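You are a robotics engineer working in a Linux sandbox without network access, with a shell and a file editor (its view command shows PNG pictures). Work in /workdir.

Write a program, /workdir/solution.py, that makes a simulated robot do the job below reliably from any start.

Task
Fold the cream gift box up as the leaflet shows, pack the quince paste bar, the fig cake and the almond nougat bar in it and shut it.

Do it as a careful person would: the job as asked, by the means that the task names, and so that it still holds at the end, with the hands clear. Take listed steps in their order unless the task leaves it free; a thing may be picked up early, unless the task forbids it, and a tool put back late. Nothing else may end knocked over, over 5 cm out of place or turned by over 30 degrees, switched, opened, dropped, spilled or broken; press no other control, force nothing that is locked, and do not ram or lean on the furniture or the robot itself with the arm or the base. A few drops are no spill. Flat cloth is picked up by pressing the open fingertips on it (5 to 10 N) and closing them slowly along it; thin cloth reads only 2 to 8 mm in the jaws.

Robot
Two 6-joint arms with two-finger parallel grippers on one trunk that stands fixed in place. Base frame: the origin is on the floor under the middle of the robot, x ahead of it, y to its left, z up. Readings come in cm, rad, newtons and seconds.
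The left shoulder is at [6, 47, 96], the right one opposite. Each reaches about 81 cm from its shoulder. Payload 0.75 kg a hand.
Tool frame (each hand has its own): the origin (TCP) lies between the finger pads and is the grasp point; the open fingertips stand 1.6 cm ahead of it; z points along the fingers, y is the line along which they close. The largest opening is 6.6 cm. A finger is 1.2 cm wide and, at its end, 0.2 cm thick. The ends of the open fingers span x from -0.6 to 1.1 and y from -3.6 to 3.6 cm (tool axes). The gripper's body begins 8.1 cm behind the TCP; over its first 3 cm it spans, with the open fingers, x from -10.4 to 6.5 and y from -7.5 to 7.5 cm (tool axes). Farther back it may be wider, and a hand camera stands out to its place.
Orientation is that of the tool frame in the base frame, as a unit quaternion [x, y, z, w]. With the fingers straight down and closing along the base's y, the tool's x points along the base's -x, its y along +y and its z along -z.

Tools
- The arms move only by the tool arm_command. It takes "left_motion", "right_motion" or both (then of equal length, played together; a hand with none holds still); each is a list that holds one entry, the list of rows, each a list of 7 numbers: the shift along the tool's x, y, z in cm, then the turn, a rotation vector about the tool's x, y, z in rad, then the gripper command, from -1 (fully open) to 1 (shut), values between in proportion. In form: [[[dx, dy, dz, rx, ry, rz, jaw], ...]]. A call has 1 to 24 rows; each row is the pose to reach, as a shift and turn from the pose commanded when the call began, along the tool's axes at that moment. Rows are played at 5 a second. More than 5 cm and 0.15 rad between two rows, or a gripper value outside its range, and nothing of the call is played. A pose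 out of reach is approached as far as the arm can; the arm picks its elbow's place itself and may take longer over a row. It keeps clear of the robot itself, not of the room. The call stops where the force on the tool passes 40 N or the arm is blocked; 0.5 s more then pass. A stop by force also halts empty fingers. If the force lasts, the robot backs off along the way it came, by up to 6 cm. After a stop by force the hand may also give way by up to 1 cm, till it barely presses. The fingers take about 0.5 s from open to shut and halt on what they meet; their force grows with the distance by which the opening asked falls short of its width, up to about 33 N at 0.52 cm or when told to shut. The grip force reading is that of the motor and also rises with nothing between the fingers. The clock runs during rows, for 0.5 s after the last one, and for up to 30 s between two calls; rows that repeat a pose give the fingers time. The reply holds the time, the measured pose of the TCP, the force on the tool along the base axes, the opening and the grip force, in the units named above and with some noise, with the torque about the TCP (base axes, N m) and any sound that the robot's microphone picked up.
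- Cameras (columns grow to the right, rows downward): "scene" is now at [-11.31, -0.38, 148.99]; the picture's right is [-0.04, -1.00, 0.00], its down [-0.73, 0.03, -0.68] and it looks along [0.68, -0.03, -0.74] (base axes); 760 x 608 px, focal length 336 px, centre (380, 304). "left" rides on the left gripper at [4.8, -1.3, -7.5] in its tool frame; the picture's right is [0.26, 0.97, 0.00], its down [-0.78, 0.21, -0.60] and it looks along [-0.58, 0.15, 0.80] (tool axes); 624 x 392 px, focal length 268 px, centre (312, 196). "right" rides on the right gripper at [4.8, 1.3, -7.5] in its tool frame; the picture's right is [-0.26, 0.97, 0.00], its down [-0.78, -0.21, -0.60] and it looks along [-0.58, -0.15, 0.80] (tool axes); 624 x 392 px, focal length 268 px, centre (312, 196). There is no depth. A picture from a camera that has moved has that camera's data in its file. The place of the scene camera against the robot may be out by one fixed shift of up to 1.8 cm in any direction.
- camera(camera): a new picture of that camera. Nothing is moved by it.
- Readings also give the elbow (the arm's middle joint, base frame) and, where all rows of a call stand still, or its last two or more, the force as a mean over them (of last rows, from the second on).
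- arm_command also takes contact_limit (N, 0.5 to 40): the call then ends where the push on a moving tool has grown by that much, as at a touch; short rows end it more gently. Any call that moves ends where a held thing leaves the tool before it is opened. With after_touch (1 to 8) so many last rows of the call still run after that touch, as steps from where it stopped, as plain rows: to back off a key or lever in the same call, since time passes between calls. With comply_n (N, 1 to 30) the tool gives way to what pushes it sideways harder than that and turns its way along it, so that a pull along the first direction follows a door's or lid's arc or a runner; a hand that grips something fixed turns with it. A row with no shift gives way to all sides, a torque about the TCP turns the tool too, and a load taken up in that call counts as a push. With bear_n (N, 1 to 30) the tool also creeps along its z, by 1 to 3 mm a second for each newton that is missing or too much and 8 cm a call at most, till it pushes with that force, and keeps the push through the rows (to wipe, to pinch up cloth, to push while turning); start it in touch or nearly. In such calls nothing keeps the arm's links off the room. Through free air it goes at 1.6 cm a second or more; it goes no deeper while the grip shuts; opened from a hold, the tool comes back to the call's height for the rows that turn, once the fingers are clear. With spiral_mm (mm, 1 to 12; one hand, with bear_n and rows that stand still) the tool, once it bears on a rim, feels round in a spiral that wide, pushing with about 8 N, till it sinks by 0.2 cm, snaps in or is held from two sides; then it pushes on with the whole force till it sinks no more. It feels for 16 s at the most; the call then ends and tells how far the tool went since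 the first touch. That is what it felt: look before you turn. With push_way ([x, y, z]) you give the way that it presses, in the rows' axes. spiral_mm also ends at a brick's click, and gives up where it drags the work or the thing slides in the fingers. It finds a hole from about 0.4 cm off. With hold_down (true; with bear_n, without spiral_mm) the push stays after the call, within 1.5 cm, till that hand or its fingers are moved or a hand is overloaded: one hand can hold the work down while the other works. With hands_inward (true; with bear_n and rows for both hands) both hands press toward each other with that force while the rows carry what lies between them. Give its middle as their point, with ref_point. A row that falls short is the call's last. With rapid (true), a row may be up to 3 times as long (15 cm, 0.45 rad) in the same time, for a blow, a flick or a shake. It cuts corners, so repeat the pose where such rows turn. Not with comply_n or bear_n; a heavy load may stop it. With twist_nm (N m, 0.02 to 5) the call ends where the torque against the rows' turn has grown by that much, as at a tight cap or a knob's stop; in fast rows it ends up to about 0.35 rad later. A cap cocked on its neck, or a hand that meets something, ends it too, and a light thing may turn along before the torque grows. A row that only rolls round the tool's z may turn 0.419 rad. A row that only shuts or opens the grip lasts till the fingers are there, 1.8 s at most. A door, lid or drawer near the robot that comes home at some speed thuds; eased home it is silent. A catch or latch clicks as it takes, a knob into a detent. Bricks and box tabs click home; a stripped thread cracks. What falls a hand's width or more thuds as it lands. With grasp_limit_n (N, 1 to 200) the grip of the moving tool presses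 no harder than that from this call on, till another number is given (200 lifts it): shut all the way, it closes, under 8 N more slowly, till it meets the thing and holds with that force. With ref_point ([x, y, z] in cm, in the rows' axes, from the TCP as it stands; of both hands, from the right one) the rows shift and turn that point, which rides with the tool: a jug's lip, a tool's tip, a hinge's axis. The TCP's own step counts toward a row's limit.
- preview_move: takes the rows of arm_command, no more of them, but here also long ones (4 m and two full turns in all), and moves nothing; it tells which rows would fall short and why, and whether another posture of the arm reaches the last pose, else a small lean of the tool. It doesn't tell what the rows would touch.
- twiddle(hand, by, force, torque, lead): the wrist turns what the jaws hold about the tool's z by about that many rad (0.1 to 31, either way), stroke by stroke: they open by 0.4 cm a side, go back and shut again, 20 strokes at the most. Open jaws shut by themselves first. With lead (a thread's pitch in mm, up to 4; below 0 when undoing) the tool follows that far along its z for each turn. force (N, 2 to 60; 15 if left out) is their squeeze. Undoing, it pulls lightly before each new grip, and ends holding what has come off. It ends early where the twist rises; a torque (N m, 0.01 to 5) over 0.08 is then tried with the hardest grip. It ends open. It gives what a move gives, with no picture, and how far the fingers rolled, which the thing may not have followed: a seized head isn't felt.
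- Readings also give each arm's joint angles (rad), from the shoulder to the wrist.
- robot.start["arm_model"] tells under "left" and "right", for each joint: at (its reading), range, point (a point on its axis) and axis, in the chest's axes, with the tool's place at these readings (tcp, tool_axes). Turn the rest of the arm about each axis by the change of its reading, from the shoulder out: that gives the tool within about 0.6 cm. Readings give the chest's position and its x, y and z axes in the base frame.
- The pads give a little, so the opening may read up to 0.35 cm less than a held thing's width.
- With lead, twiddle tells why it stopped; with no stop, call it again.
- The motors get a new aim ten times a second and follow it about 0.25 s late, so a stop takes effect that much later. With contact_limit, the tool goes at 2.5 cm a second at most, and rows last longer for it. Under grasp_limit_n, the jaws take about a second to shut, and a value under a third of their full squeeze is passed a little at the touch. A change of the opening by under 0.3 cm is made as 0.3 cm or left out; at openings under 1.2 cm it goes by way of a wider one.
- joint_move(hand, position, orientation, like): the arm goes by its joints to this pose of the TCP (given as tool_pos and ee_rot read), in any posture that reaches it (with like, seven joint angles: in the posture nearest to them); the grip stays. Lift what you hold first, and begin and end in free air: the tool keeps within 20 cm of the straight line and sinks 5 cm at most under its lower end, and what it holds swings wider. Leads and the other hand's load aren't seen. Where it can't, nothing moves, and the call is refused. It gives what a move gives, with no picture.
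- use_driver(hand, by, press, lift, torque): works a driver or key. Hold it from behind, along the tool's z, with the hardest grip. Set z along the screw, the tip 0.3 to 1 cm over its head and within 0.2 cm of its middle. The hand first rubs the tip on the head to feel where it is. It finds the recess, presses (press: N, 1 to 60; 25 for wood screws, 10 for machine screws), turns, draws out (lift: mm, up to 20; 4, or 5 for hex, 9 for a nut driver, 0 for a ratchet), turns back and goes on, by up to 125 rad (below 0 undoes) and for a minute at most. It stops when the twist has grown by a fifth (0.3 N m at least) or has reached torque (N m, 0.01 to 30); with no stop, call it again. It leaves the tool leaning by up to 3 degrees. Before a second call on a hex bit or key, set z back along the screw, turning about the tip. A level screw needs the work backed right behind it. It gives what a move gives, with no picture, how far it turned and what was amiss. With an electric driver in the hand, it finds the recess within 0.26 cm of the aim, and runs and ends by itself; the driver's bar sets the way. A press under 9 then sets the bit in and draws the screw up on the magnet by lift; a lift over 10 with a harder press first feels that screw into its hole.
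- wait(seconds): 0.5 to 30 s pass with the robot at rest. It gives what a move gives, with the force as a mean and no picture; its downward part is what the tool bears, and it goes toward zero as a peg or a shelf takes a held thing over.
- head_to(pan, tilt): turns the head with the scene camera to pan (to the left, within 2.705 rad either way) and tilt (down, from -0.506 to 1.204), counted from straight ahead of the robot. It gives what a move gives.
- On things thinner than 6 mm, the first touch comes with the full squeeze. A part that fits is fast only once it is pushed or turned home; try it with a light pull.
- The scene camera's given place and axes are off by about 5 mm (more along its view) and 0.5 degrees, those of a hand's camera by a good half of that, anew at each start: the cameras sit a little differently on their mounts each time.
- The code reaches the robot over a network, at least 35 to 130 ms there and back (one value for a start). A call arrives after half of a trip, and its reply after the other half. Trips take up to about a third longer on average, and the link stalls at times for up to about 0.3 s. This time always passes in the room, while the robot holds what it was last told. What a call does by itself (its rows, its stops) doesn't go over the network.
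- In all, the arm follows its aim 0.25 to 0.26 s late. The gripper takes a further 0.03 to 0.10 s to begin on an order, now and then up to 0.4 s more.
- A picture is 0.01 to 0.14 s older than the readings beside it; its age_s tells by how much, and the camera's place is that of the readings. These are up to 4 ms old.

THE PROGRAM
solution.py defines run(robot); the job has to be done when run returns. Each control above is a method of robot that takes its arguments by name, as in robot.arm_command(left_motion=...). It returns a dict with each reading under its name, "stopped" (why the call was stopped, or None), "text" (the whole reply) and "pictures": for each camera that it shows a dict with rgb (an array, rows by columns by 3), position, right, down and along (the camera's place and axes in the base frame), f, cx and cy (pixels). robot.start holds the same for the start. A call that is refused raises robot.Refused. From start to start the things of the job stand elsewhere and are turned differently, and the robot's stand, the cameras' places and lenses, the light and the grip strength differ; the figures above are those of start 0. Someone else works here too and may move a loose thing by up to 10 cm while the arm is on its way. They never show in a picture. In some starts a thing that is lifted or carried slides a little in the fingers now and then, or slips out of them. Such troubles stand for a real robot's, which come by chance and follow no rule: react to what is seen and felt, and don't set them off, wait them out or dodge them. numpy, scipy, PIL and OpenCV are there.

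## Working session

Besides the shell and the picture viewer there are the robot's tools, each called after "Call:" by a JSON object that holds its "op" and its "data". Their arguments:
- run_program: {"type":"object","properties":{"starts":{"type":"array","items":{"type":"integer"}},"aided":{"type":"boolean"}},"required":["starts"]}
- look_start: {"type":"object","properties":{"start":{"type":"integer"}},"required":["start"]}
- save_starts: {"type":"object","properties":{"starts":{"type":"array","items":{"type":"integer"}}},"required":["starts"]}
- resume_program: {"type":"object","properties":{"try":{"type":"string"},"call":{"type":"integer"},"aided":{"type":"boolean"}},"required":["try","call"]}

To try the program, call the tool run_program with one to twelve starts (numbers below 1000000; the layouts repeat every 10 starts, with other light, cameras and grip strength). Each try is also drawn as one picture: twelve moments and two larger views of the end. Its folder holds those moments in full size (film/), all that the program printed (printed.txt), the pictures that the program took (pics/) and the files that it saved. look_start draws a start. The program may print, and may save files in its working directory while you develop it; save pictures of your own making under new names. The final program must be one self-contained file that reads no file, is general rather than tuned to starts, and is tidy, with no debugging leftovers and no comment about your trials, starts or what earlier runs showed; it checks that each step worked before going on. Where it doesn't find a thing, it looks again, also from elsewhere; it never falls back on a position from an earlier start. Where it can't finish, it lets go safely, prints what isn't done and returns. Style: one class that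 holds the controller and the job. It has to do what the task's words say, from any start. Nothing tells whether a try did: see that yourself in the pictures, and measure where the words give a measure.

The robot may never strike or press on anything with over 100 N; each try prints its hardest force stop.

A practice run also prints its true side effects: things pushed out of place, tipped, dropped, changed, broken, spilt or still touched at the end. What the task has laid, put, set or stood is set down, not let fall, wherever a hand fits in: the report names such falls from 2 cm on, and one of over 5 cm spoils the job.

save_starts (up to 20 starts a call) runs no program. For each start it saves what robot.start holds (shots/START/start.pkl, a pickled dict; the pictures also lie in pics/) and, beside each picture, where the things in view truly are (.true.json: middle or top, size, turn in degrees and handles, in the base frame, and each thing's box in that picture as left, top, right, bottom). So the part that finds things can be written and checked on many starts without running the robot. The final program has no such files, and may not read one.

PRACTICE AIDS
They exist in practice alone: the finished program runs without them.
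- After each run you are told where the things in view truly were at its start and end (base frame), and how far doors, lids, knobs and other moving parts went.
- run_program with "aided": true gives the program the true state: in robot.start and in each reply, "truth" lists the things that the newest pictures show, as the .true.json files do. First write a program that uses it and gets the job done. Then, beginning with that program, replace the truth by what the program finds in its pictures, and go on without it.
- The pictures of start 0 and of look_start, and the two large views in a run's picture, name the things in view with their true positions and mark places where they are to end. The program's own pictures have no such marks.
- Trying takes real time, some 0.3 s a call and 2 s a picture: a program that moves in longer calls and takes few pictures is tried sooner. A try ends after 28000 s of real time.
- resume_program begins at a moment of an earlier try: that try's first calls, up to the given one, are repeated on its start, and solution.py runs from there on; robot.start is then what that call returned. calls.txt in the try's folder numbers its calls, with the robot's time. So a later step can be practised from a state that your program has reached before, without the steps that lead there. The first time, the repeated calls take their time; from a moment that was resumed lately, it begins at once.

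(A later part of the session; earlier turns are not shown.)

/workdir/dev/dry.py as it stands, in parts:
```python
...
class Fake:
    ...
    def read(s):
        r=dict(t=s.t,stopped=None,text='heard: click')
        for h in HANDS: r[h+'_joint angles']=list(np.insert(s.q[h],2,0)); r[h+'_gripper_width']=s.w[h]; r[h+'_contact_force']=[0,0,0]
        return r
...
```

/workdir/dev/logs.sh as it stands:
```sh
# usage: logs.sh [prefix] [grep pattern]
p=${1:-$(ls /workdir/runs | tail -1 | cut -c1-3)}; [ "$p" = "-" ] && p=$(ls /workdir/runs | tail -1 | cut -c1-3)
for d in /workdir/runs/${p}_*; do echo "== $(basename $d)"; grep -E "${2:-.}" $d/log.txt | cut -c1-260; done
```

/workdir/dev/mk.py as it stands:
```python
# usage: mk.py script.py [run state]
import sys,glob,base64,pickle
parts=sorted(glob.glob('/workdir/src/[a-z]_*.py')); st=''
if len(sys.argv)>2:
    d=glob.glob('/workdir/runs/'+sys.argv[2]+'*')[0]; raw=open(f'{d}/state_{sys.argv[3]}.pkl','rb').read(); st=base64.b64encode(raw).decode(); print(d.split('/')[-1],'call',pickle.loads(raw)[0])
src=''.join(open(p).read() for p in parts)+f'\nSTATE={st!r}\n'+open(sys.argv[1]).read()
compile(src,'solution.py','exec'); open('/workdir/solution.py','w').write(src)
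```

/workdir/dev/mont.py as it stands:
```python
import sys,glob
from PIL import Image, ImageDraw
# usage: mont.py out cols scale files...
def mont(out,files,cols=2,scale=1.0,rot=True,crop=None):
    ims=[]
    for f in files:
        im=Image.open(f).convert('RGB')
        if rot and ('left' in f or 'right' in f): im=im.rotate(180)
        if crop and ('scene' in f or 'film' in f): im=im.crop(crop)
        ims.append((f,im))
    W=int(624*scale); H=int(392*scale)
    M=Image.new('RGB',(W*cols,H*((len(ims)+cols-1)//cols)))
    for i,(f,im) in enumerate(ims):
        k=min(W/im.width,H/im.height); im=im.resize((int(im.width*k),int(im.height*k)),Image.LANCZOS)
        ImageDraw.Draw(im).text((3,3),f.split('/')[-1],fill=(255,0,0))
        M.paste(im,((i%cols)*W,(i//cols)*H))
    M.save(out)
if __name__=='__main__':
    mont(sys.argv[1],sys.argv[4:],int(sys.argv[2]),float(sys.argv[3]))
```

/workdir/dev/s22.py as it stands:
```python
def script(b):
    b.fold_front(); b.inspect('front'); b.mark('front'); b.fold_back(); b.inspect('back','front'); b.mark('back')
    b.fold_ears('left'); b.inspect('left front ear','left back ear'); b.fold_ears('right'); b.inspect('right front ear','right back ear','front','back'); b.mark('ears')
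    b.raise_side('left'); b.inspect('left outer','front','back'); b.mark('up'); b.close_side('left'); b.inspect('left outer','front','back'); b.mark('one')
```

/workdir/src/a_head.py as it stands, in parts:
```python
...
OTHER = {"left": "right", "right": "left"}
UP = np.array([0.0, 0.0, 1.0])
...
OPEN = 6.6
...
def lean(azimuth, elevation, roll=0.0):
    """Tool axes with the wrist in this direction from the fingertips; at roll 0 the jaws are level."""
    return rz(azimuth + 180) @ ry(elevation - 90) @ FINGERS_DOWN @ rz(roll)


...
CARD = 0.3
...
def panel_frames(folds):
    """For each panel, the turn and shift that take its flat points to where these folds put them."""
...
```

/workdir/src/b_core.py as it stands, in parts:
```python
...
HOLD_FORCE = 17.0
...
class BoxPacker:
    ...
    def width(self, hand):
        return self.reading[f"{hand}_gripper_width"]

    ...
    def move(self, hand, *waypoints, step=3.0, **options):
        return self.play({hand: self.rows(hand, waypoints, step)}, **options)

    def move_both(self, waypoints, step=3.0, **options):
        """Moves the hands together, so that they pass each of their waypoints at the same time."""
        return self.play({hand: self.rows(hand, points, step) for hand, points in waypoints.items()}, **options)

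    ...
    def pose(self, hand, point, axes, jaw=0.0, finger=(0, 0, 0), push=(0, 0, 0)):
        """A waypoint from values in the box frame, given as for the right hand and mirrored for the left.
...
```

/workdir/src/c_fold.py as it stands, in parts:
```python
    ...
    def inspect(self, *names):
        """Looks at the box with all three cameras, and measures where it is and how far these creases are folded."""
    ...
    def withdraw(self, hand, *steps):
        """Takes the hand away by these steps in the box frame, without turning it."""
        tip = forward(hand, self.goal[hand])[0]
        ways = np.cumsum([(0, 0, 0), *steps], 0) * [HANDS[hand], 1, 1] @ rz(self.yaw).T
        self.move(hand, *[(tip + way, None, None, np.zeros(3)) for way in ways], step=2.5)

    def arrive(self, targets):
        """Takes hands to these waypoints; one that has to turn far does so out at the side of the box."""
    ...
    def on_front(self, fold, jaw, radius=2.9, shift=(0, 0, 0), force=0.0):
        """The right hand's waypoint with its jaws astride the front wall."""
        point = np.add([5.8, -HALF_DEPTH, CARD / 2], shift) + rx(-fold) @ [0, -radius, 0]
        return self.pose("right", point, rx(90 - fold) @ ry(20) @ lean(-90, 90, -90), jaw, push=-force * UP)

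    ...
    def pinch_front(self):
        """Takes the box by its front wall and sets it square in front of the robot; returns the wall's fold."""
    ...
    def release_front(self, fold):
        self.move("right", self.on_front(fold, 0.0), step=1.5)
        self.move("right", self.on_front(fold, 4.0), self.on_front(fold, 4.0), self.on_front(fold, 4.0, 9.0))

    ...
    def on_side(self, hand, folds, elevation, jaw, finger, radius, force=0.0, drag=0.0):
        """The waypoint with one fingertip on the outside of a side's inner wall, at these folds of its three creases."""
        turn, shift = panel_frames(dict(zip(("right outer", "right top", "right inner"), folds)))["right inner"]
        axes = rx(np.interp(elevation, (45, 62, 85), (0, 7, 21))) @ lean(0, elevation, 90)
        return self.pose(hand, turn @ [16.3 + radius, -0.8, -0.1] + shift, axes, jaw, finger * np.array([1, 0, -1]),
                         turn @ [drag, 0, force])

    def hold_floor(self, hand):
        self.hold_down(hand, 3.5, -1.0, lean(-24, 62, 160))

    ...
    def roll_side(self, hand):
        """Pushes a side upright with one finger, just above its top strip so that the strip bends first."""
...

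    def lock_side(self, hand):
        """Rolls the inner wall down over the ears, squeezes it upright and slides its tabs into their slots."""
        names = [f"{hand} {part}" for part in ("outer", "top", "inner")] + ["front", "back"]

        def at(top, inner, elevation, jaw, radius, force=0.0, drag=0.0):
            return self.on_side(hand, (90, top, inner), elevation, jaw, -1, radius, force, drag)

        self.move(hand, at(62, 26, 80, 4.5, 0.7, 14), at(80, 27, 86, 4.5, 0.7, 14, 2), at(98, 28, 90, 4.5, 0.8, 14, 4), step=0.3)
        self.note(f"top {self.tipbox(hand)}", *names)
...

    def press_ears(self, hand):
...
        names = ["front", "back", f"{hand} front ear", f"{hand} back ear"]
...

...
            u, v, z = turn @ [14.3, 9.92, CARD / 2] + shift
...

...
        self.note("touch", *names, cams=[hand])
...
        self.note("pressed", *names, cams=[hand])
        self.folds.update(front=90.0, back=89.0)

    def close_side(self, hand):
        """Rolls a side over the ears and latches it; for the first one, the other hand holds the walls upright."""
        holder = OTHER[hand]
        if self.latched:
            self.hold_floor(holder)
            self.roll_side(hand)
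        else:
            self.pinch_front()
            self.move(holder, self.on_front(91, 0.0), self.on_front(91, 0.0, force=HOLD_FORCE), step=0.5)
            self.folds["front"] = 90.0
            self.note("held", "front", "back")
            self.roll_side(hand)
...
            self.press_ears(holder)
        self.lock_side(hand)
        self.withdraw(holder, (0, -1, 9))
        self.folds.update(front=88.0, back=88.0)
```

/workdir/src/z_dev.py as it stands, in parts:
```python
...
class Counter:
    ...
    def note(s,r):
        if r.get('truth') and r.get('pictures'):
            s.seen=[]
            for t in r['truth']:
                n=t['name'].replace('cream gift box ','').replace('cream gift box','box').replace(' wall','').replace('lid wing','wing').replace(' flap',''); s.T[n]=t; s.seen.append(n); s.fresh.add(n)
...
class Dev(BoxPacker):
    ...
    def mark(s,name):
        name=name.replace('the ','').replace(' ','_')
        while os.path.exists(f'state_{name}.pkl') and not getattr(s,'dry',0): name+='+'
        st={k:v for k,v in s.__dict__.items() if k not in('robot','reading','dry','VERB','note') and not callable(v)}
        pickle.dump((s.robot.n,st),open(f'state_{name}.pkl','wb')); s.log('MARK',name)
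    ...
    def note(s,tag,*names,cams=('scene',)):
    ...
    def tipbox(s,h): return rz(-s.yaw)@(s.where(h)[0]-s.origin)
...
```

```bash
cd /workdir && python3 - <<'E'
p='src/c_fold.py'; s=open(p).read()
old=s[s.index('    def close_side(self'):]
new='''    def press_ears(self, hand):
        """Holds the front and back walls upright by laying a finger across the top edge of either ear."""
        names = ["front", "back", f"{hand} front ear", f"{hand} back ear"]
        axes = lean(0, 30)

        def at(fold, clear=(0, 0, 0), force=0.0):
            turn, shift = panel_frames({"back": fold, "right back ear": 80})["right back ear"]
            u, v, z = turn @ [14.3, 9.92, CARD / 2] + shift
            return self.pose(hand, np.add([u, 0, z], clear) + axes @ [-1.0, 0, 2.0], axes, 2 * v - 1.7, push=-force * UP)

        self.arrive({hand: at(69, (0, 0, 4))})
        self.move(hand, at(69, (0, 0, 1)), step=1.5, settle=True)
        self.move(hand, at(69), at(69, force=14), step=0.5)
        self.note("touch", *names, cams=[hand])
        self.move(hand, *[at(fold, force=22) for fold in range(72, 91, 3)], hold=1)
        self.note("pressed", *names, cams=[hand])
        self.folds.update(front=90.0, back=89.0)

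    def close_side(self, hand):
        """Rolls a side over the ears and latches it; for the first one, the other hand holds the walls upright."""
        holder = OTHER[hand]
        if self.latched:
            self.hold_floor(holder)
            self.roll_side(hand)
        else:
            self.pinch_front()
            self.move(holder, self.on_front(91, 0.0), self.on_front(91, 0.0, force=HOLD_FORCE), step=0.5)
            self.folds["front"] = 90.0
            self.note("held", "front", "back")
            self.roll_side(hand)
            self.release_front(86)
            self.note("let go", "front", "back", f"{hand} outer", f"{hand} top")
            self.mark("level")
            self.press_ears(holder)
        self.lock_side(hand)
        self.withdraw(holder, (0, -1, 9))
        self.folds.update(front=88.0, back=88.0)
'''
s=s.replace(old,new); open(p,'w').write(s)
E
python3 dev/mk.py dev/s22.py 058_start8 raising_front_wall && PARKED=2 python3 dev/dry.py 2>&1 | grep -E "press_ears|release|arrive|dry|Error|Reach|ROW"
```

```text
058_start8 call 124
#138 fold_front/release_front 5 R.f+|front:-0.4@1
#163 fold_back/release_front 1 R.f+|front:-0.1@0 R.f-|front:0.3@0
#164 fold_back/release_front 5 R.f+|front:0.7@1
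#297 close_side/release_front 4 R.f-|front:-0.5@3 R.f+|front:-0.1@1
#306 close_side/press_ears 5 R.f-|right back ear:0.2@1 R.f+|right front ear:0.3@1
#310 close_side/press_ears 8 R.f-|right back ear:-0.3@7 R.f+|right front ear:-0.0@7
dry ok, calls 220 time 275
```

Call:
{"op": "resume_program", "data": {"try": "058_start8", "call": 124, "aided": true}}

```text
start 8: the program ran to its end; ended at 494 s after 203 calls; force stops 1, the hardest at 40 N; side effects: none; picture: runs/064_start8/film.png
truly, at the start (base frame, cm): cream gift box middle [35.8, -1.9, 74.1], turned -126.0 degrees; quince paste bar middle [28.2, 29.0, 75.0], turned -36.0 degrees; cream gift box inside top [36.2, -2.1, 74.3], turned -126.0 degrees; fig cake middle [62.7, 31.8, 75.0], turned -33.0 degrees; almond nougat bar middle [37.6, -28.0, 75.0], turned 18.0 degrees; cream gift box right back ear middle [35.2, -16.9, 74.1], turned to 0.0 degrees (shut 90.0, open 0.0); cream gift box right lid wing middle [43.0, -20.7, 74.1], turned to 0.0 degrees (shut 90.0, open 0.0); cream gift box back wall middle [42.7, -6.8, 74.1], turned to -0.0 degrees (shut 90.0, open 0.0); cream gift box right outer wall middle [28.3, -12.4, 74.1], turned to -0.0 degrees (shut 90.0, open 0.0); cream gift box lid middle [49.4, -11.6, 74.1], turned to -0.0 degrees (shut 90.0, open 0.0); cream gift box right wall top middle [26.5, -14.9, 74.1], turned to 0.0 degrees (shut 90.0, open 0.0); cream gift box right inner wall middle [24.8, -17.2, 74.1], turned to 0.0 degrees (shut 90.0, open 0.0); cream gift box left inner wall middle [46.9, 13.5, 74.1], turned to 0.0 degrees (shut 90.0, open 0.0); cream gift box left wall top middle [45.2, 11.1, 74.1], turned to 0.0 degrees (shut 90.0, open 0.0);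 cream gift box tuck flap middle [55.7, -16.2, 74.1], turned to -0.0 degrees (shut 90.0, open 0.0); cream gift box left front ear middle [36.4, 13.1, 74.1], turned to -0.0 degrees (shut 90.0, open 0.0)
truly, at the end (base frame, cm): cream gift box middle [36.9, 0.0, 74.1], turned -89.0 degrees; quince paste bar middle [33.8, 45.8, 75.0], turned 50.0 degrees; cream gift box inside top [37.3, 0.0, 74.3], turned -89.0 degrees; fig cake middle [55.8, 45.5, 75.0], turned -130.0 degrees; almond nougat bar middle [37.6, -46.3, 75.0], turned -50.0 degrees; cream gift box left lid wing middle [42.2, 11.1, 85.2], turned to 17.4 degrees (shut 90.0, open 0.0); cream gift box right lid wing middle [43.2, -11.0, 85.2], turned to 0.0 degrees (shut 90.0, open 0.0); cream gift box left wall top middle [36.7, 10.0, 79.5], turned to 79.4 degrees (shut 90.0, open 0.0); cream gift box right inner wall middle [37.3, -18.9, 74.3], turned to -0.0 degrees (shut 90.0, open 0.0); cream gift box right front ear middle [33.6, -10.9, 76.8], turned to 70.6 degrees (shut 90.0, open 0.0); cream gift box right wall top middle [37.2, -16.0, 74.2], turned to 0.6 degrees (shut 90.0, open 0.0); cream gift box left outer wall middle [36.7, 10.3, 76.8], turned to 89.5 degrees (shut 90.0, open 0.0); cream gift box left front ear middle [33.3, 9.9, 76.8], turned to 89.5 degrees (shut 90.0, open 0.0); cream gift box left inner wall middle [36.7, 9.6, 77.0], turned to 99.7 degrees (shut 90.0, open 0.0); cream gift box right outer wall middle [37.1, -13.0, 74.2], turned to 0.9 degrees (shut 90.0, open 0.0); cream gift box right back ear middle [40.6, -10.7, 76.8], turned to 73.1 degrees (shut 90.0, open 0.0)
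truly, parts that move: cream gift box right back ear turns from 90 (shut) to 0 (open) degrees: 0 at the start, -15 to 151.7 on the way, 73.1 at the end; cream gift box right lid wing turns from 90 (shut) to 0 (open) degrees: 0 at the start, 0 to 0 on the way, 0 at the end; cream gift box back wall turns from 90 (shut) to 0 (open) degrees: -0 at the start, -0 to 83.4 on the way, 69 at the end; cream gift box right outer wall turns from 90 (shut) to 0 (open) degrees: -0 at the start, -0.1 to 3.5 on the way, 0.9 at the end; cream gift box lid turns from 90 (shut) to 0 (open) degrees: -0 at the start, -0 to 15 on the way, 2.1 at the end; cream gift box right wall top turns from 90 (shut) to 0 (open) degrees: 0 at the start, 0 to 0.8 on the way, 0.6 at the end; cream gift box right inner wall turns from 90 (shut) to 0 (open) degrees: 0 at the start, 0 to 0 on the way, -0 at the end; cream gift box left inner wall turns from 90 (shut) to 0 (open) degrees: 0 at the start, -0.2 to 110.5 on the way, 99.7 at the end
```

```bash
cd /workdir && sh dev/logs.sh
```

```text
== 064_start8
#129 193s    pinched 0.26 front:73 box [37.9, -0.3, 74.2] -93.0 F [-3 -4  0] [-4  3 -2]
#132 197s    turned front:137 box [37.7, -0.3, 74.1] -91.0 F [-2 -3  0] [ 5 -3 10]
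#136 204s    rest front:71 box [37.4, -0.1, 74.2] -90.0 F [-1 -1  0] [-3  2 -5]
#140 206s    INSPECT at [37.9  0.1] err [0.47 0.24] 0.1 front:73/71
#140 206s MARK front
#145 212s    pinched 0.20 front:76 box [37.2, -0.3, 74.7] -90.0 tilt 2 F [3 4 0] [-6  5 -7]
#152 224s    under front:60 back:1 Lwing:1 box [36.6, -0.3, 82.4] -91.0 tilt 18 F [ -5 -10   3] [ 0  1 -4]
#155 228s    pinched 0.20 front:79 back:3 Lwing:35 box [36.9, -0.2, 75.0] -90.0 tilt 3 F [4 7 0] [ 3 -2  2]
#163 240s    pushed back:83 lid:8 Lwing:26 box [37.0, 0.0, 74.1] -90.0 F [ 1  9 -6] [ 5 -7 21]
#174 260s    pushed back:~140 lid:15 Lwing:18 front:71 box [36.0, 0.3, 74.1] -86.0 F [-5  3 19] [ 0 -3 16]
#178 264s    back done back:~77 lid:? Lwing:18 front:~70 box [35.9, 0.3, 74.2] -85.0 F [ 2  8 -7] [ 1 -1 17]
#185 272s    INSPECT at [36.4  0.5] err [0.47 0.23] -0.1 front:73/? back:77/?
#185 272s MARK back
#197 294s    pushed back:70 Lbe:151 box [35.9, 0.3, 74.1] -85.0 F [-5 -5  4] [ 0 -2 19]
#202 304s    pushed front:67 Lfe:153 box [35.9, 0.3, 74.1] -85.0 F [-1  0  3] [ 1 -3 19]
#210 314s    INSPECT at [36.4  0.7] err [0.36 0.28] -0.0 Lbe:77/77 Lfe:78/78
#222 336s    pushed back:70 Rbe:152 box [36.0, 0.3, 74.2] -85.0 F [-4 -1 22] [ 4 -6  3]
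#227 346s    pushed front:67 Rfe:154 box [36.0, 0.3, 74.2] -85.0 F [-3 -1 22] [0 2 3]
#235 356s    INSPECT at [36.4  0.5] err [0.44 0.19] 0.2 Rfe:82/79 front:68/? back:71/? Rbe:79/77
#235 356s MARK ears
#251 389s    prised Louter:1 Ltop:-1 Linner:11 box [36.0, 0.3, 74.1] -85.0 F [ 5  6 -3] [ 0  0 16]
#258 403s    up Louter:83 Ltop:7 Linner:21 Lfe:86 Lbe:87 front:67 back:70 box [36.0, 0.3, 74.1] -85.0 F [-6 -4  3] [ 3 -2 17]
#268 419s    INSPECT at [36.4  0.4] err [0.43 0.1 ] 0.3 front:69/? back:71/? Louter:45/39
#268 419s MARK up
#273 426s    pinched 0.20 front:74 box [36.0, 0.3, 74.6] -85.0 tilt 4 F [-1 -2  0] [-5  4 -6]
#276 429s    held front:90 back:69 box [36.9, -0.1, 74.1] -90.0 F [-1 -1  0] [ 3 -3 14]
#281 438s    upright [-12.24  -0.98   5.33] Louter:90 Ltop:3 Linner:14 front:91 back:~66 box [36.9, -0.1, 74.1] -90.0 F [-1  0 -5] [ 4 -4 15]
#284 442s    level [-11.41  -0.91   5.6 ] Louter:91 Ltop:54 Linner:26 front:92 back:69 box [36.9, -0.1, 74.1] -90.0 F [-4 -3 12] [ 0 -1 14]
#287 445s    let go front:82 back:69 Louter:91 Ltop:53 box [36.9, -0.1, 74.1] -90.0 F [ 0 -1 10] [ 0  0 -5]
#287 445s MARK level
#293 454s    touch front:~78 back:~67 Rfe:79 Rbe:76 box [36.9, -0.1, 74.1] -90.0 F [ 0 -1  9] [ 4 -4 17]
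   #294 TEXT ['stopped in row 8 (right hand): the force on the tool passed its limit at 40 N (the readings are from after the stop); the commanded pose is now the measured one']
#295 457s    pressed front:~86 back:~78 Rfe:78 Rbe:73 box [36.9, -0.1, 74.1] -90.0 F [0 0 3] [0 0 0]
#297 459s    top [-11.32  -1.02   5.86] Louter:90 Ltop:70 Linner:34 front:~86 back:~79 box [36.9, -0.2, 74.1] -90.0 F [-11 -11  22] [0 1 1]
#299 462s    astride Louter:90 Ltop:90 Linner:51 front:90 back:~80 box [36.9, 0.2, 74.1] -90.0 F [1 0 4] [0 0 0]
#302 465s    squeezed 0.89 Louter:90 Ltop:70 Linner:110 front:~81 back:~81 box [37.1, -0.7, 74.2] -91.0 F [ 8  4 -2] [0 0 0]
#305 468s    gripped 0.92 [-9.61 -0.5   2.79] Louter:90 Ltop:71 Linner:109 front:~80 back:~80 box [37.1, -0.7, 74.2] -91.0 F [ 7  3 -4] [0 0 0]
#307 470s    slid 0.92 [-9.72 -0.72  1.87] Louter:90 Ltop:75 Linner:106 front:~82 back:~78 box [37.0, -0.5, 74.1] -90.0 F [3 0 8] [0 0 0]
#310 473s    gripped 0.89 [-9.76 -0.61  2.44] Louter:90 Ltop:75 Linner:105 front:~82 back:~79 box [37.1, -0.4, 74.5] -90.0 tilt 2 F [ 4  2 -6] [0 0 0]
#312 475s    slid 0.89 [-9.95 -0.87  1.33] Louter:90 Ltop:77 Linner:103 front:~81 back:~79 box [37.0, -0.3, 74.1] -90.0 F [ 1  1 14] [0 0 0]
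#315 479s    gripped 0.89 [-9.88 -0.59  2.42] Louter:90 Ltop:78 Linner:102 front:~81 back:~79 box [37.1, -0.3, 74.9] -90.0 tilt 4 F [ 7  3 -2] [0 0 0]
   #316 TEXT ['heard: click, click']
#317 482s    slid 0.86 [-10.27  -1.15   0.98] Louter:90 Ltop:80 Linner:101 front:~80 back:~80 box [36.9, 0.0, 74.1] -89.0 F [ 2  0 19] [0 0 0]
#320 485s    released Louter:90 Ltop:79 Linner:100 front:~82 back:~83 box [36.9, 0.0, 74.1] -89.0 F [ 0  0 -5] [0 0 0]
#327 494s    INSPECT at [37.3  0.3] err [0.44 0.33] 0.3 Rfe:82/71 front:98/? back:89/? Louter:89/90
#327 494s MARK one
```

```bash
cd /workdir && ls runs/064_start8/pics | tail -50 | tr '\n' ' '; cat dev/sc.py; grep -nE "^ *(29[0-9]) " runs/064_start8/calls.txt | cut -c1-150
```

```text
289_scene.json 289_scene.png 297_scene.json 297_scene.png 298_left.json 298_left.png 299_right.json 299_right.png 301_scene.json 301_scene.png 304_scene.json 304_scene.png 307_scene.json 307_scene.png 312_scene.json 312_scene.png 315_scene.json 315_scene.png 318_scene.json 318_scene.png 324_right.json 324_right.png 326_right.json 326_right.png 328_scene.json 328_scene.png 330_scene.json 330_scene.png 333_scene.json 333_scene.png 336_scene.json 336_scene.png 338_scene.json 338_scene.png 341_scene.json 341_scene.png 343_scene.json 343_scene.png 346_scene.json 346_scene.png 348_scene.json 348_scene.png 351_scene.json 351_scene.png 356_scene.json 356_scene.png 357_left.json 357_left.png 358_right.json 358_right.png import sys,glob; sys.path.insert(0,'/workdir/dev')
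from mont import mont
d=sorted(glob.glob('/workdir/runs/*'))[-1] if len(sys.argv)<2 or sys.argv[1]=='-' else glob.glob('/workdir/runs/'+sys.argv[1]+'*')[0]
f=sorted(glob.glob(d+'/pics/*.png'),key=lambda x:int(x.split('/')[-1].split('_')[0]))
sl=eval('f['+(sys.argv[2] if len(sys.argv)>2 else '-9:')+']')
mont('/workdir/v/b.png',sl,3,0.7,crop=(255,165,505,322) if len(sys.argv)<4 else eval(sys.argv[3]))
290:290 451.1 s arm_command
291:291 452.1 s arm_command
292:292 454.2 s arm_command
293:293 454.4 s camera
294:294 456.7 s arm_command
295:295 456.8 s camera
296:296 458.8 s arm_command
297:297 458.9 s camera
298:298 462.1 s arm_command
299:299 462.2 s camera
```

```bash
cd /workdir && python3 - <<'E'
import cv2,numpy as np
d='runs/064_start8/pics/'
a=[cv2.imread(d+f) for f in('324_right.png','326_right.png')]
s=cv2.resize(cv2.imread(d+'328_scene.png')[180:337,255:505],(624,392),interpolation=cv2.INTER_CUBIC)
t=cv2.resize(cv2.imread(d+'356_scene.png')[180:337,255:505],(624,392),interpolation=cv2.INTER_CUBIC)
cv2.imwrite('v/b.png',np.vstack([np.hstack(a),np.hstack([s,t])]))
E
```

```text
(no output)
```

View /workdir/v/b.png

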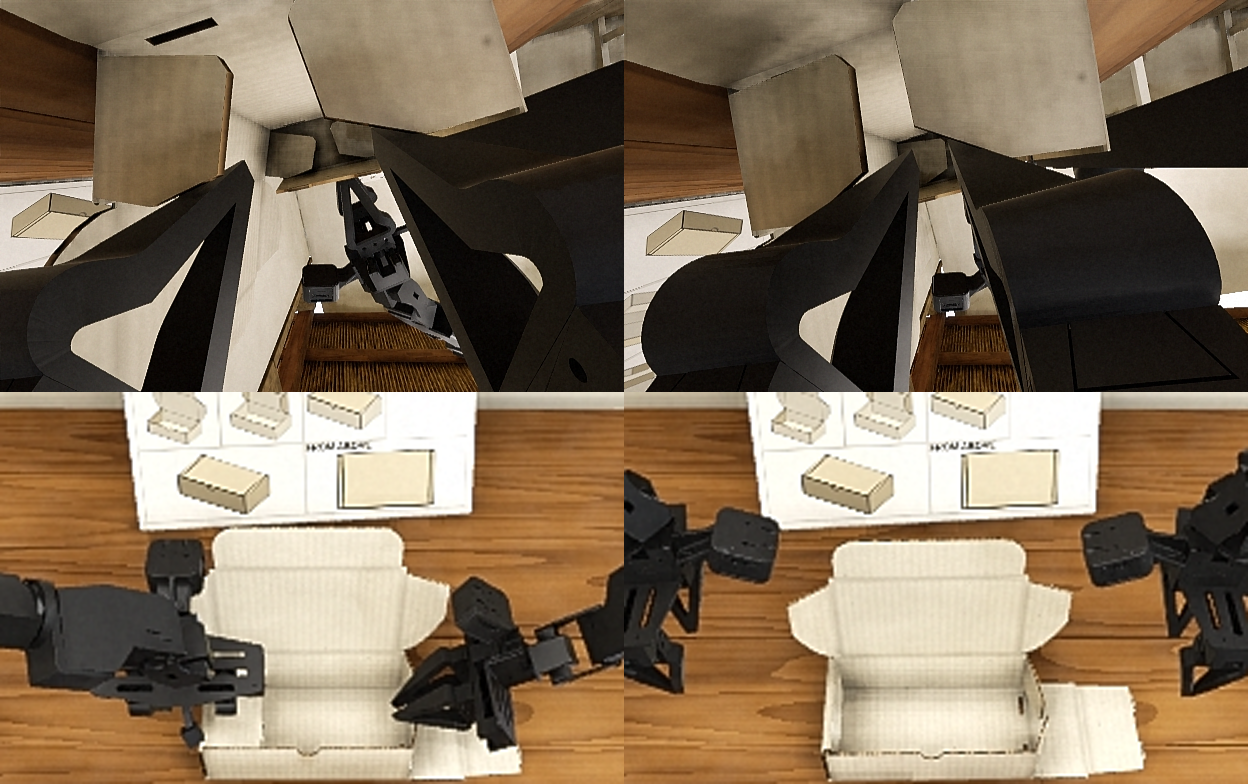

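```bash
cd /workdir && python3 - <<'E'
p='src/c_fold.py'; s=open(p).read()
s=s.replace('''u, v, z = turn @ [14.3, 9.92, CARD / 2] + shift
            return self.pose(hand, np.add''','''u, v, z = turn @ [13.9, 10.13, CARD / 2] + shift
            return self.pose(hand, np.add''')
s=s.replace('''        self.move(hand, at(69), at(69, force=14), step=0.5)
        self.note("touch", *names, cams=[hand])
        self.move(hand, *[at(fold, force=22) for fold in range(72, 91, 3)], hold=1)
''','''        self.move(hand, at(69), at(69, force=12), step=0.5)
        self.note("touch", *names, cams=[hand])
        self.move_both({hand: [at(fold, force=14) for fold in range(72, 91, 3)], OTHER[hand]: [(None, None, None, -2 * UP)]}, hold=1)
''')
open(p,'w').write(s)
E
cat > dev/s24.py <<'E'
def script(b):
    b.press_ears('right'); b.lock_side('left'); b.withdraw('right',(0,-1,9)); b.folds.update(front=88.,back=88.); b.inspect('left outer'); b.mark('one')
E
python3 dev/mk.py dev/s24.py 064_start8 level
```

```text
064_start8 call 287
```

Call:
{"op": "resume_program", "data": {"try": "064_start8", "call": 287, "aided": true}}

```text
start 8: the program ran to its end; ended at 495 s after 40 calls; force stops 0; side effects: none; picture: runs/065_start8/film.png
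truly, at the start (base frame, cm): cream gift box middle [35.8, -1.9, 74.1], turned -126.0 degrees; quince paste bar middle [28.2, 29.0, 75.0], turned -36.0 degrees; cream gift box inside top [36.2, -2.1, 74.3], turned -126.0 degrees; fig cake middle [62.7, 31.8, 75.0], turned -33.0 degrees; almond nougat bar middle [37.6, -28.0, 75.0], turned 18.0 degrees; cream gift box right back ear middle [35.2, -16.9, 74.1], turned to 0.0 degrees (shut 90.0, open 0.0); cream gift box right lid wing middle [43.0, -20.7, 74.1], turned to 0.0 degrees (shut 90.0, open 0.0); cream gift box back wall middle [42.7, -6.8, 74.1], turned to -0.0 degrees (shut 90.0, open 0.0); cream gift box right outer wall middle [28.3, -12.4, 74.1], turned to -0.0 degrees (shut 90.0, open 0.0); cream gift box lid middle [49.4, -11.6, 74.1], turned to -0.0 degrees (shut 90.0, open 0.0); cream gift box right wall top middle [26.5, -14.9, 74.1], turned to 0.0 degrees (shut 90.0, open 0.0); cream gift box right inner wall middle [24.8, -17.2, 74.1], turned to 0.0 degrees (shut 90.0, open 0.0); cream gift box left inner wall middle [46.9, 13.5, 74.1], turned to 0.0 degrees (shut 90.0, open 0.0); cream gift box left wall top middle [45.2, 11.1, 74.1], turned to 0.0 degrees (shut 90.0, open 0.0); cream gift box tuck flap middle [55.7, -16.2, 74.1], turned to -0.0 degrees (shut 90.0, open 0.0); cream gift box left front ear middle [36.4, 13.1, 74.1], turned to -0.0 degrees (shut 90.0, open 0.0)
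truly, at the end (base frame, cm): cream gift box middle [36.9, 0.1, 74.1], turned -89.0 degrees; quince paste bar middle [33.8, 45.8, 75.0], turned 50.0 degrees; cream gift box inside top [37.3, 0.1, 74.3], turned -89.0 degrees; fig cake middle [55.8, 45.5, 75.0], turned -130.0 degrees; almond nougat bar middle [37.6, -46.3, 75.0], turned -50.0 degrees; cream gift box left wall top middle [36.5, 13.7, 78.7], turned to 37.4 degrees (shut 90.0, open 0.0); cream gift box left inner wall middle [36.6, 11.3, 80.0], turned to 67.3 degrees (shut 90.0, open 0.0); cream gift box left lid wing middle [44.3, 11.3, 85.0], turned to 17.4 degrees (shut 90.0, open 0.0); cream gift box right inner wall middle [37.4, -18.8, 74.3], turned to -0.0 degrees (shut 90.0, open 0.0); cream gift box right lid wing middle [45.4, -10.8, 84.9], turned to 0.0 degrees (shut 90.0, open 0.0); cream gift box left front ear middle [32.4, 10.5, 77.3], turned to 78.6 degrees (shut 90.0, open 0.0); cream gift box right front ear middle [32.9, -10.7, 77.3], turned to 74.5 degrees (shut 90.0, open 0.0); cream gift box left outer wall middle [36.6, 12.1, 76.2], turned to 51.8 degrees (shut 90.0, open 0.0); cream gift box right wall top middle [37.3, -15.9, 74.2], turned to 0.7 degrees (shut 90.0, open 0.0); cream gift box left back ear middle [40.6, 10.7, 77.2], turned to 77.2 degrees (shut 90.0, open 0.0); cream gift box right back ear middle [41.3, -10.8, 77.2], turned to 67.9 degrees (shut 90.0, open 0.0)
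truly, parts that move: cream gift box right back ear turns from 90 (shut) to 0 (open) degrees: 0 at the start, -15 to 151.7 on the way, 67.9 at the end; cream gift box right lid wing turns from 90 (shut) to 0 (open) degrees: 0 at the start, 0 to 0 on the way, 0 at the end; cream gift box back wall turns from 90 (shut) to 0 (open) degrees: -0 at the start, -0 to 83.4 on the way, 69 at the end; cream gift box right outer wall turns from 90 (shut) to 0 (open) degrees: -0 at the start, -0.1 to 2.2 on the way, 0.8 at the end; cream gift box lid turns from 90 (shut) to 0 (open) degrees: -0 at the start, -0 to 15 on the way, 2.1 at the end; cream gift box right wall top turns from 90 (shut) to 0 (open) degrees: 0 at the start, 0 to 0.8 on the way, 0.7 at the end; cream gift box right inner wall turns from 90 (shut) to 0 (open) degrees: 0 at the start, 0 to 0 on the way, -0 at the end; cream gift box left inner wall turns from 90 (shut) to 0 (open) degrees: 0 at the start, -0.2 to 113.2 on the way, 67.3 at the end
```

```bash
cd /workdir && sh dev/logs.sh; cat dev/insp.py; ls runs/*/insp_*.pkl | wc -l
```

```text
== 065_start8
#293 454s    touch front:~78 back:~66 Rfe:78 Rbe:77 box [36.9, -0.1, 74.1] -90.0 F [ 0 -1 10] [ 3 -2 14]
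#295 457s    pressed front:~88 back:~76 Rfe:79 Rbe:75 box [37.0, -0.1, 74.1] -89.0 F [-1 -1  2] [ 2 -2 20]
#297 459s    top [-11.34  -0.97   5.08] Louter:90 Ltop:73 Linner:68 front:~87 back:~77 box [37.0, -0.1, 74.1] -89.0 F [ 0 -1 16] [ 1 -2 20]
#299 462s    astride Louter:89 Ltop:68 Linner:90 front:92 back:~77 box [37.0, -0.1, 74.1] -89.0 F [2 0 4] [ 0 -1 19]
#302 465s    squeezed 0.89 Louter:90 Ltop:68 Linner:112 front:92 back:~78 box [37.1, -0.2, 74.2] -90.0 F [ 9  5 -2] [ 1 -1 17]
#305 468s    gripped 0.89 [-10.01  -1.08   1.72] Louter:90 Ltop:68 Linner:112 front:92 back:~79 box [37.1, -0.2, 74.2] -90.0 F [ 5  3 -3] [ 2 -1 18]
#307 470s    slid 0.92 [-10.05  -1.22   0.85] Louter:90 Ltop:67 Linner:113 front:92 back:~79 box [37.1, -0.2, 74.1] -90.0 F [5 2 8] [ 0  0 18]
#310 474s    gripped 0.86 [-10.07  -1.42   1.63] Louter:90 Ltop:67 Linner:113 front:~86 back:~79 box [37.0, -0.1, 74.5] -89.0 tilt 2 F [ 4  0 -1] [ 2 -1 16]
#312 476s    slid 0.89 [-10.15  -1.68   0.79] Louter:90 Ltop:67 Linner:113 front:~85 back:~79 box [36.9, 0.0, 74.1] -88.0 F [-3 -2 19] [ 2 -1 16]
#315 479s    gripped 0.86 [-10.29  -1.59   1.29] Louter:90 Ltop:67 Linner:113 front:~86 back:~79 box [36.9, 0.0, 74.4] -89.0 tilt 2 F [2 0 0] [ 2 -1 16]
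#317 482s    slid 0.86 [-10.25  -1.61   0.71] Louter:90 Ltop:67 Linner:113 front:~87 back:~79 box [36.9, 0.0, 74.1] -89.0 F [ 0  0 29] [ 1  0 17]
#320 486s    released Louter:52 Ltop:37 Linner:67 front:~87 back:~80 box [36.9, 0.1, 74.3] -89.0 tilt 1 F [ 0  0 -5] [ 2  0 16]
#327 494s    INSPECT at [37.3  0.2] err [0.36 0.07] 0.9 Rfe:82/74 Lbe:89/77 Lfe:89/79 Rbe:79/68 Louter:48/52 Ltop:82/37 Linner:98/67
#327 494s MARK one
# usage: insp.py file.pkl [redo]  -> draws the three views with the fitted outline
import sys,glob,pickle,os
src=''.join(open(p).read() for p in sorted(glob.glob('/workdir/src/[a-y]_*.py'))); exec(src)
np.set_printoptions(precision=2,suppress=True,linewidth=200)
def load(f):
    views,names,st,T=pickle.load(open(f,'rb'))
    views=[{k:(np.float32(v) if k in('red','green','blue','card','wood') else v) for k,v in w.items()} for w in views]
    b=BoxPacker.__new__(BoxPacker); b.__dict__.update(st); b.folds=dict(b.folds); b.latched=set()
    V={v['camera']:v for v in views}; b.take=lambda c:V[c]; b.arrive=lambda *a:0; b.keep=lambda *a:0
    return b,views,names,T
def draw(b,views):
    ims=[]
    for v in views:
        im=np.uint8(np.dstack([v['blue'],v['green'],v['red']])); m=b.outline_in(v,{})
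        cs,_=cv2.findContours(m,cv2.RETR_LIST,cv2.CHAIN_APPROX_NONE); im=im.copy(); cv2.drawContours(im,cs,-1,(255,0,0),1)
        if v['camera']=='scene': im=cv2.resize(im[130:376,240:520],None,fx=392/246,fy=392/246)[:392]
        else: im=im[:,80:544]
        ims.append(im)
    return np.hstack(ims)
if __name__=='__main__':
    rows=[]
    for f in sys.argv[1:]:
        b,views,names,T=load(f); b.inspect(*names); print(f,{n:(round(b.folds[n]),T.get(n,{}).get('now')) for n in names}); rows.append(draw(b,views))
    cv2.imwrite('/workdir/v/b.png',np.vstack(rows))
35
```

```bash
cd /workdir && ls runs/065_start8/pics/*.png | xargs -n1 basename | tr '\n' ' '; python3 - <<'E'
import cv2,numpy as np,glob
f=sorted(glob.glob('runs/065_start8/pics/*right.png'))
print(f)
a=[cv2.resize(cv2.imread(x)[0:260,60:520],None,fx=1.4,fy=1.4,interpolation=cv2.INTER_CUBIC) for x in f[:4]]
a=[np.uint8(255*(x/255.)**0.6) for x in a]
cv2.imwrite('v/b.png',np.vstack([np.hstack(a[:2]),np.hstack(a[2:4])]))
E
```

```text
331_scene.png 337_right.png 339_right.png 341_scene.png 343_scene.png 346_scene.png 349_scene.png 351_scene.png 354_scene.png 356_scene.png 359_scene.png 361_scene.png 364_scene.png 369_scene.png 370_left.png 371_right.png ['runs/065_start8/pics/337_right.png', 'runs/065_start8/pics/339_right.png', 'runs/065_start8/pics/371_right.png']Traceback (most recent call last):
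  File "<stdin>", line 6, in <module>
    return _nx.concatenate(arrs, 0, dtype=dtype, casting=casting)
           ~~~~~~~~~~~~~~~^^^^^^^^^^^^^^^^^^^^^^^^^^^^^^^^^^^^^^^
ValueError: all the input array dimensions except for the concatenation axis must match exactly, but along dimension 1, the array at index 0 has size 1288 and the array at index 1 has size 644
```

View /workdir/v/b.png

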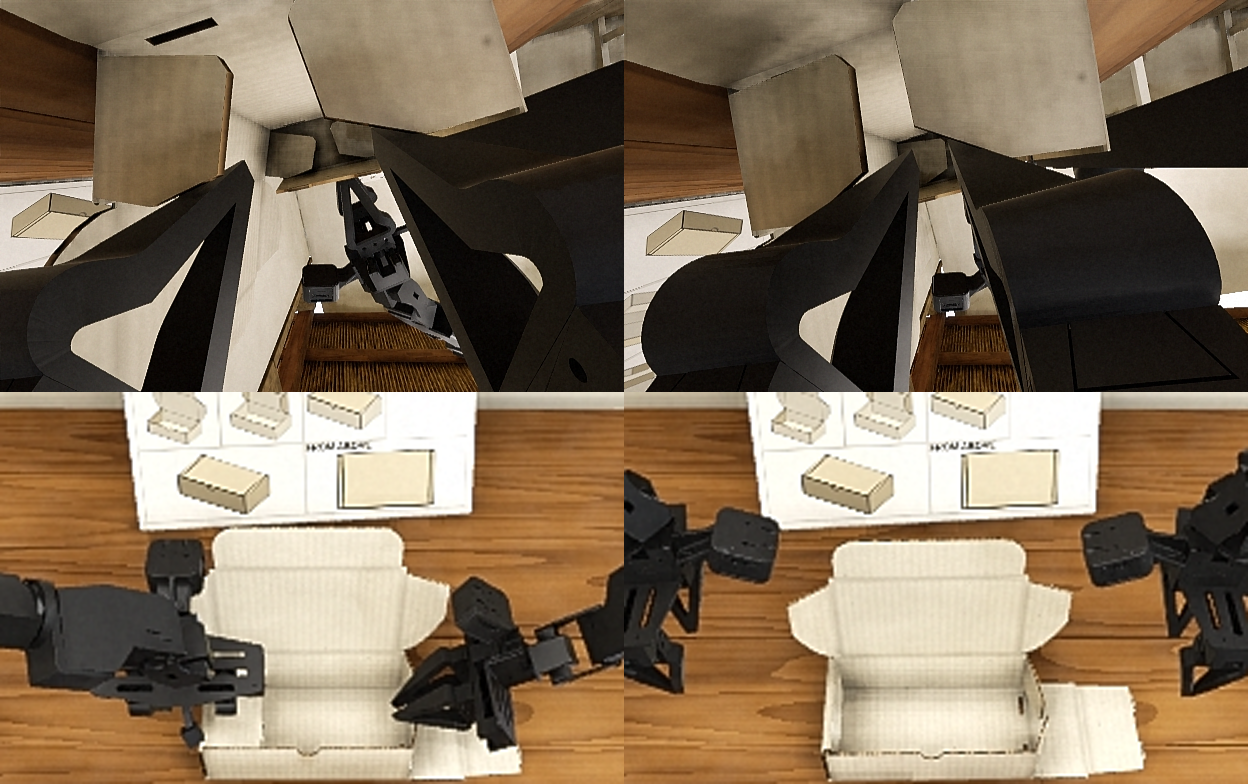

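```bash
cd /workdir && python3 - <<'E'
import cv2,numpy as np,glob
f=sorted(glob.glob('runs/065_start8/pics/*right.png'))
a=[cv2.resize(cv2.imread(x)[0:260,60:520],None,fx=1.5,fy=1.5,interpolation=cv2.INTER_CUBIC) for x in f[:2]]
a=[np.uint8(255*(x/255.)**0.6) for x in a]
cv2.imwrite('v/b.png',np.hstack(a))
E
```

```text
(no output)
```

View /workdir/v/b.png

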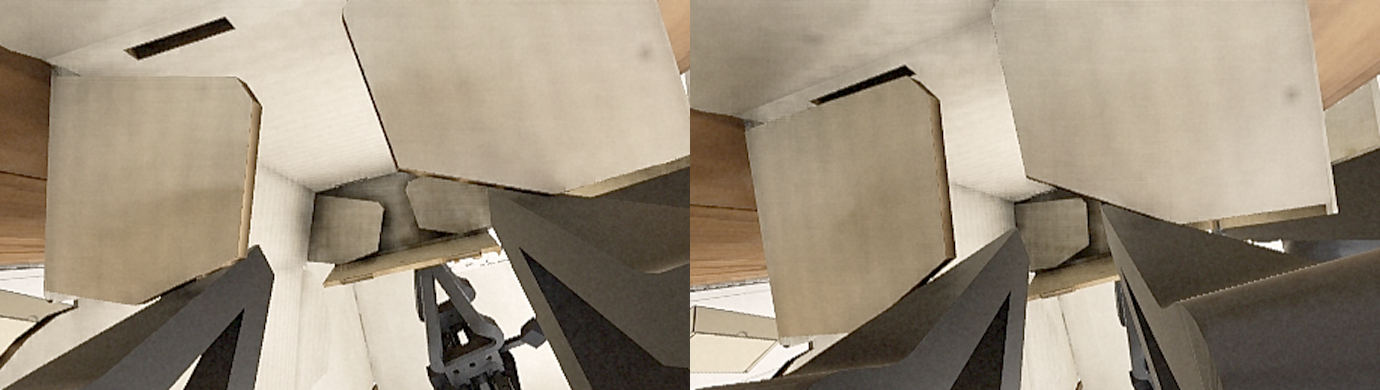

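```bash
cd /workdir && python3 - <<'E'
p='src/c_fold.py'; s=open(p).read()
old=s[s.index('    def lock_side(self'):]
new='''    def lock_side(self, hand, rocking=((),)):
        """Rolls the inner wall down over the ears, squeezes it upright and slides its tabs into their slots.

        While the top strip is being pressed down, the other hand passes through the waypoints in rocking.
        """
        names = [f"{hand} {part}" for part in ("outer", "top", "inner")] + ["front", "back"]

        def at(top, inner, elevation, jaw, radius, force=0.0, drag=0.0):
            return self.on_side(hand, (90, top, inner), elevation, jaw, -1, radius, force, drag)

        self.move_both({hand: [at(62, 26, 80, 4.5, 0.7, 14), at(80, 27, 86, 4.5, 0.7, 14, 2)], OTHER[hand]: rocking}, step=0.3)
        self.move(hand, at(98, 28, 90, 4.5, 0.8, 14, 4), step=0.3)
        self.note(f"top {self.tipbox(hand)}", *names)
        self.move(hand, at(98, 36, 90, 4.5, 1.6, 7, 6), at(98, 44, 93, 4.5, 2.8, 4, 4),
                  at(98, 53, 97, 4.2, 4.1, 2, 3), at(98, 58, 97, 3.8, 4.1, 2), step=0.3)
        self.note("astride", *names)
        self.clicks = 0
        self.move(hand, at(84, 80, 97, 2.8, 4.1, 0, -2), at(68, 103, 97, 2.0, 4.1, 0, -2), step=0.3)
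        self.move(hand, (*at(64, 116, 97, 1.45, 4.1)[:2], 0.0, np.zeros(3)), hold=4)
        self.note("squeezed %.2f" % self.width(hand), *names)
        tip, axes, _, _ = at(70, 110, 92, 1.0, 3.0)
        for grip in (8, 12, 16, 16):
            self.move(hand, (tip, axes, None, np.zeros(3)), hold=3, step=0.2, grasp_limit_n=3)
            self.move(hand, (tip,), hold=3, grasp_limit_n=grip)
            self.note("gripped %.2f %s" % (self.width(hand), self.tipbox(hand)), *names)
            self.move(hand, (tip - 0.3 * UP, None, None, -1.7 * grip * UP), hold=2, step=0.2)
            if self.clicks < 2:
                self.move(OTHER[hand], *rocking)
            self.note("slid %.2f %s" % (self.width(hand), self.tipbox(hand)), *names)
            if self.clicks >= 2:
                self.latched.add(hand)
                break
        self.move(hand, (tip, None, 3.0, np.zeros(3)), hold=2, grasp_limit_n=200)
        self.move(hand, (tip + 5 * UP, None, 4.0), (tip + 8 * UP, None, OPEN), step=2.0)
        self.folds.update({f"{hand} outer": 90.0, f"{hand} top": 82.0, f"{hand} inner": 98.0})
        self.note("released", *names)

    def press_ears(self, hand):
        """Holds the front and back walls upright by laying a finger across the top edge of either ear.

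        Returns waypoints that rock the hand, so that at some moment it bears on both ears alike.
        """
        names = ["front", "back", f"{hand} front ear", f"{hand} back ear"]

        def at(fold, above=0.0, force=0.0, tilt=0.0):
            turn, shift = panel_frames({"back": fold, "right back ear": 80})["right back ear"]
            u, v, z = turn @ [13.9, 10.13, CARD / 2] + shift
            axes = lean(0, 30, tilt)
            return self.pose(hand, [u, 0.4, z + above] + axes @ [-1.0, 0, 2.0], axes, 2 * v - 1.7, push=-force * UP)

        self.arrive({hand: at(69, 4)})
        self.move(hand, at(69, 1), step=1.5, settle=True)
        self.move(hand, at(69), at(69, force=12), step=0.5)
        self.note("touch", *names, cams=[hand])
        self.move_both({hand: [at(fold, force=14) for fold in range(72, 91, 3)], OTHER[hand]: [(None, None, None, -2 * UP)]}, hold=1)
        self.note("pressed", *names, cams=[hand])
        self.folds.update(front=90.0, back=89.0)
        return [at(90, force=14, tilt=tilt) for tilt in (5, 10, 14, 7, 0, -7, -14, -10, -5, 0)]

    def close_side(self, hand):
        """Rolls a side over the ears and latches it; for the first one, the other hand holds the walls upright."""
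        holder = OTHER[hand]
        if self.latched:
            self.hold_floor(holder)
            self.roll_side(hand)
            self.lock_side(hand)
        else:
            self.pinch_front()
            self.move(holder, self.on_front(91, 0.0), self.on_front(91, 0.0, force=HOLD_FORCE), step=0.5)
            self.folds["front"] = 90.0
            self.note("held", "front", "back")
            self.roll_side(hand)
            self.release_front(86)
            self.note("let go", "front", "back", f"{hand} outer", f"{hand} top")
            self.mark("level")
            self.lock_side(hand, self.press_ears(holder))
        self.withdraw(holder, (0, -1, 9))
        self.folds.update(front=88.0, back=88.0)
'''
s=s.replace(old,new); open(p,'w').write(s)
E
cat > dev/s24.py <<'E'
def script(b):
    b.lock_side('left',b.press_ears('right')); b.withdraw('right',(0,-1,9)); b.folds.update(front=88.,back=88.); b.inspect('left outer'); b.mark('one')
E
python3 dev/mk.py dev/s24.py 064_start8 level && PARKED=2 ONLY='JOINT|d405|rail|cam|platform' python3 dev/dry.py
```

```text
064_start8 call 287
#300 lock_side 14 L.d405|tuck:0.6@5 R.rail|right wing:0.6@9
#301 lock_side 2 L.d405|tuck:0.5@1
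#305 lock_side 13 L.d405|tuck:0.5@1 L.d405|lid:0.4@12 L.d405|left wing:0.5@11
#309 lock_side 2 L.d405|left wing:0.4@1 L.d405|lid:0.4@1
#310 lock_side 1 L.d405|left wing:0.3@0 L.d405|lid:0.4@0
#314 lock_side 6 L.d405|left wing:0.4@1 L.d405|lid:0.5@1 L.d405|tuck:0.5@5
#315 lock_side 1 L.d405|lid:0.5@0 L.d405|tuck:0.5@0
#319 lock_side 3 L.d405|lid:0.5@1 L.d405|tuck:0.5@1 L.d405|left wing:0.7@2
#323 lock_side 3 L.d405|lid:0.4@1 L.d405|tuck:0.5@1
#324 lock_side 5 L.d405|tuck:0.5@1
dry ok, calls 44 time 37
```

Call:
{"op": "resume_program", "data": {"try": "064_start8", "call": 287, "aided": true}}

```text
start 8: the program ran to its end; ended at 518 s after 50 calls; force stops 0; side effects: none; picture: runs/066_start8/film.png
truly, at the start (base frame, cm): cream gift box middle [35.8, -1.9, 74.1], turned -126.0 degrees; quince paste bar middle [28.2, 29.0, 75.0], turned -36.0 degrees; cream gift box inside top [36.2, -2.1, 74.3], turned -126.0 degrees; fig cake middle [62.7, 31.8, 75.0], turned -33.0 degrees; almond nougat bar middle [37.6, -28.0, 75.0], turned 18.0 degrees; cream gift box right back ear middle [35.2, -16.9, 74.1], turned to 0.0 degrees (shut 90.0, open 0.0); cream gift box right lid wing middle [43.0, -20.7, 74.1], turned to 0.0 degrees (shut 90.0, open 0.0); cream gift box back wall middle [42.7, -6.8, 74.1], turned to -0.0 degrees (shut 90.0, open 0.0); cream gift box right outer wall middle [28.3, -12.4, 74.1], turned to -0.0 degrees (shut 90.0, open 0.0); cream gift box lid middle [49.4, -11.6, 74.1], turned to -0.0 degrees (shut 90.0, open 0.0); cream gift box right wall top middle [26.5, -14.9, 74.1], turned to 0.0 degrees (shut 90.0, open 0.0); cream gift box right inner wall middle [24.8, -17.2, 74.1], turned to 0.0 degrees (shut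 90.0, open 0.0); cream gift box left inner wall middle [46.9, 13.5, 74.1], turned to 0.0 degrees (shut 90.0, open 0.0); cream gift box left wall top middle [45.2, 11.1, 74.1], turned to 0.0 degrees (shut 90.0, open 0.0); cream gift box tuck flap middle [55.7, -16.2, 74.1], turned to -0.0 degrees (shut 90.0, open 0.0); cream gift box left front ear middle [36.4, 13.1, 74.1], turned to -0.0 degrees (shut 90.0, open 0.0)
truly, at the end (base frame, cm): cream gift box middle [37.4, 1.1, 74.1], turned -89.0 degrees; quince paste bar middle [33.8, 45.8, 75.0], turned 50.0 degrees; cream gift box inside top [37.8, 1.1, 74.3], turned -89.0 degrees; fig cake middle [55.8, 45.5, 75.0], turned -130.0 degrees; almond nougat bar middle [37.6, -46.3, 75.0], turned -50.0 degrees; cream gift box left wall top middle [37.1, 14.7, 78.7], turned to 38.1 degrees (shut 90.0, open 0.0); cream gift box left inner wall middle [37.2, 12.3, 80.0], turned to 67.5 degrees (shut 90.0, open 0.0); cream gift box left lid wing middle [45.3, 12.4, 84.9], turned to 8.1 degrees (shut 90.0, open 0.0); cream gift box left front ear middle [32.9, 11.5, 77.3], turned to 78.6 degrees (shut 90.0, open 0.0); cream gift box left outer wall middle [37.1, 13.1, 76.3], turned to 51.9 degrees (shut 90.0, open 0.0); cream gift box right inner wall middle [37.8, -17.8, 74.3], turned to -0.0 degrees (shut 90.0, open 0.0); cream gift box right front ear middle [33.1, -10.2, 77.3], turned to 60.8 degrees (shut 90.0, open 0.0); cream gift box right lid wing middle [46.0, -9.9, 84.9], turned to 0.0 degrees (shut 90.0, open 0.0); cream gift box right wall top middle [37.7, -14.9, 74.2], turned to 0.7 degrees (shut 90.0, open 0.0); cream gift box left back ear middle [41.2, 11.7, 77.2], turned to 77.2 degrees (shut 90.0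, open 0.0); cream gift box right outer wall middle [37.7, -11.9, 74.2], turned to 0.9 degrees (shut 90.0, open 0.0)
truly, parts that move: cream gift box right back ear turns from 90 (shut) to 0 (open) degrees: 0 at the start, 0 to 78.6 on the way, 69 at the end; cream gift box right lid wing turns from 90 (shut) to 0 (open) degrees: 0 at the start, 0 to 0 on the way, 0 at the end; cream gift box back wall turns from 90 (shut) to 0 (open) degrees: -0 at the start, -0 to 91.6 on the way, 91.6 at the end; cream gift box right outer wall turns from 90 (shut) to 0 (open) degrees: -0 at the start, -0 to 3.7 on the way, 0.9 at the end; cream gift box lid turns from 90 (shut) to 0 (open) degrees: -0 at the start, -0 to 3 on the way, 1.2 at the end; cream gift box right wall top turns from 90 (shut) to 0 (open) degrees: 0 at the start, 0 to 0.7 on the way, 0.7 at the end; cream gift box right inner wall turns from 90 (shut) to 0 (open) degrees: 0 at the start, 0 to 0 on the way, -0 at the end; cream gift box left inner wall turns from 90 (shut) to 0 (open) degrees: 0 at the start, 0 to 114.8 on the way, 67.5 at the end
```

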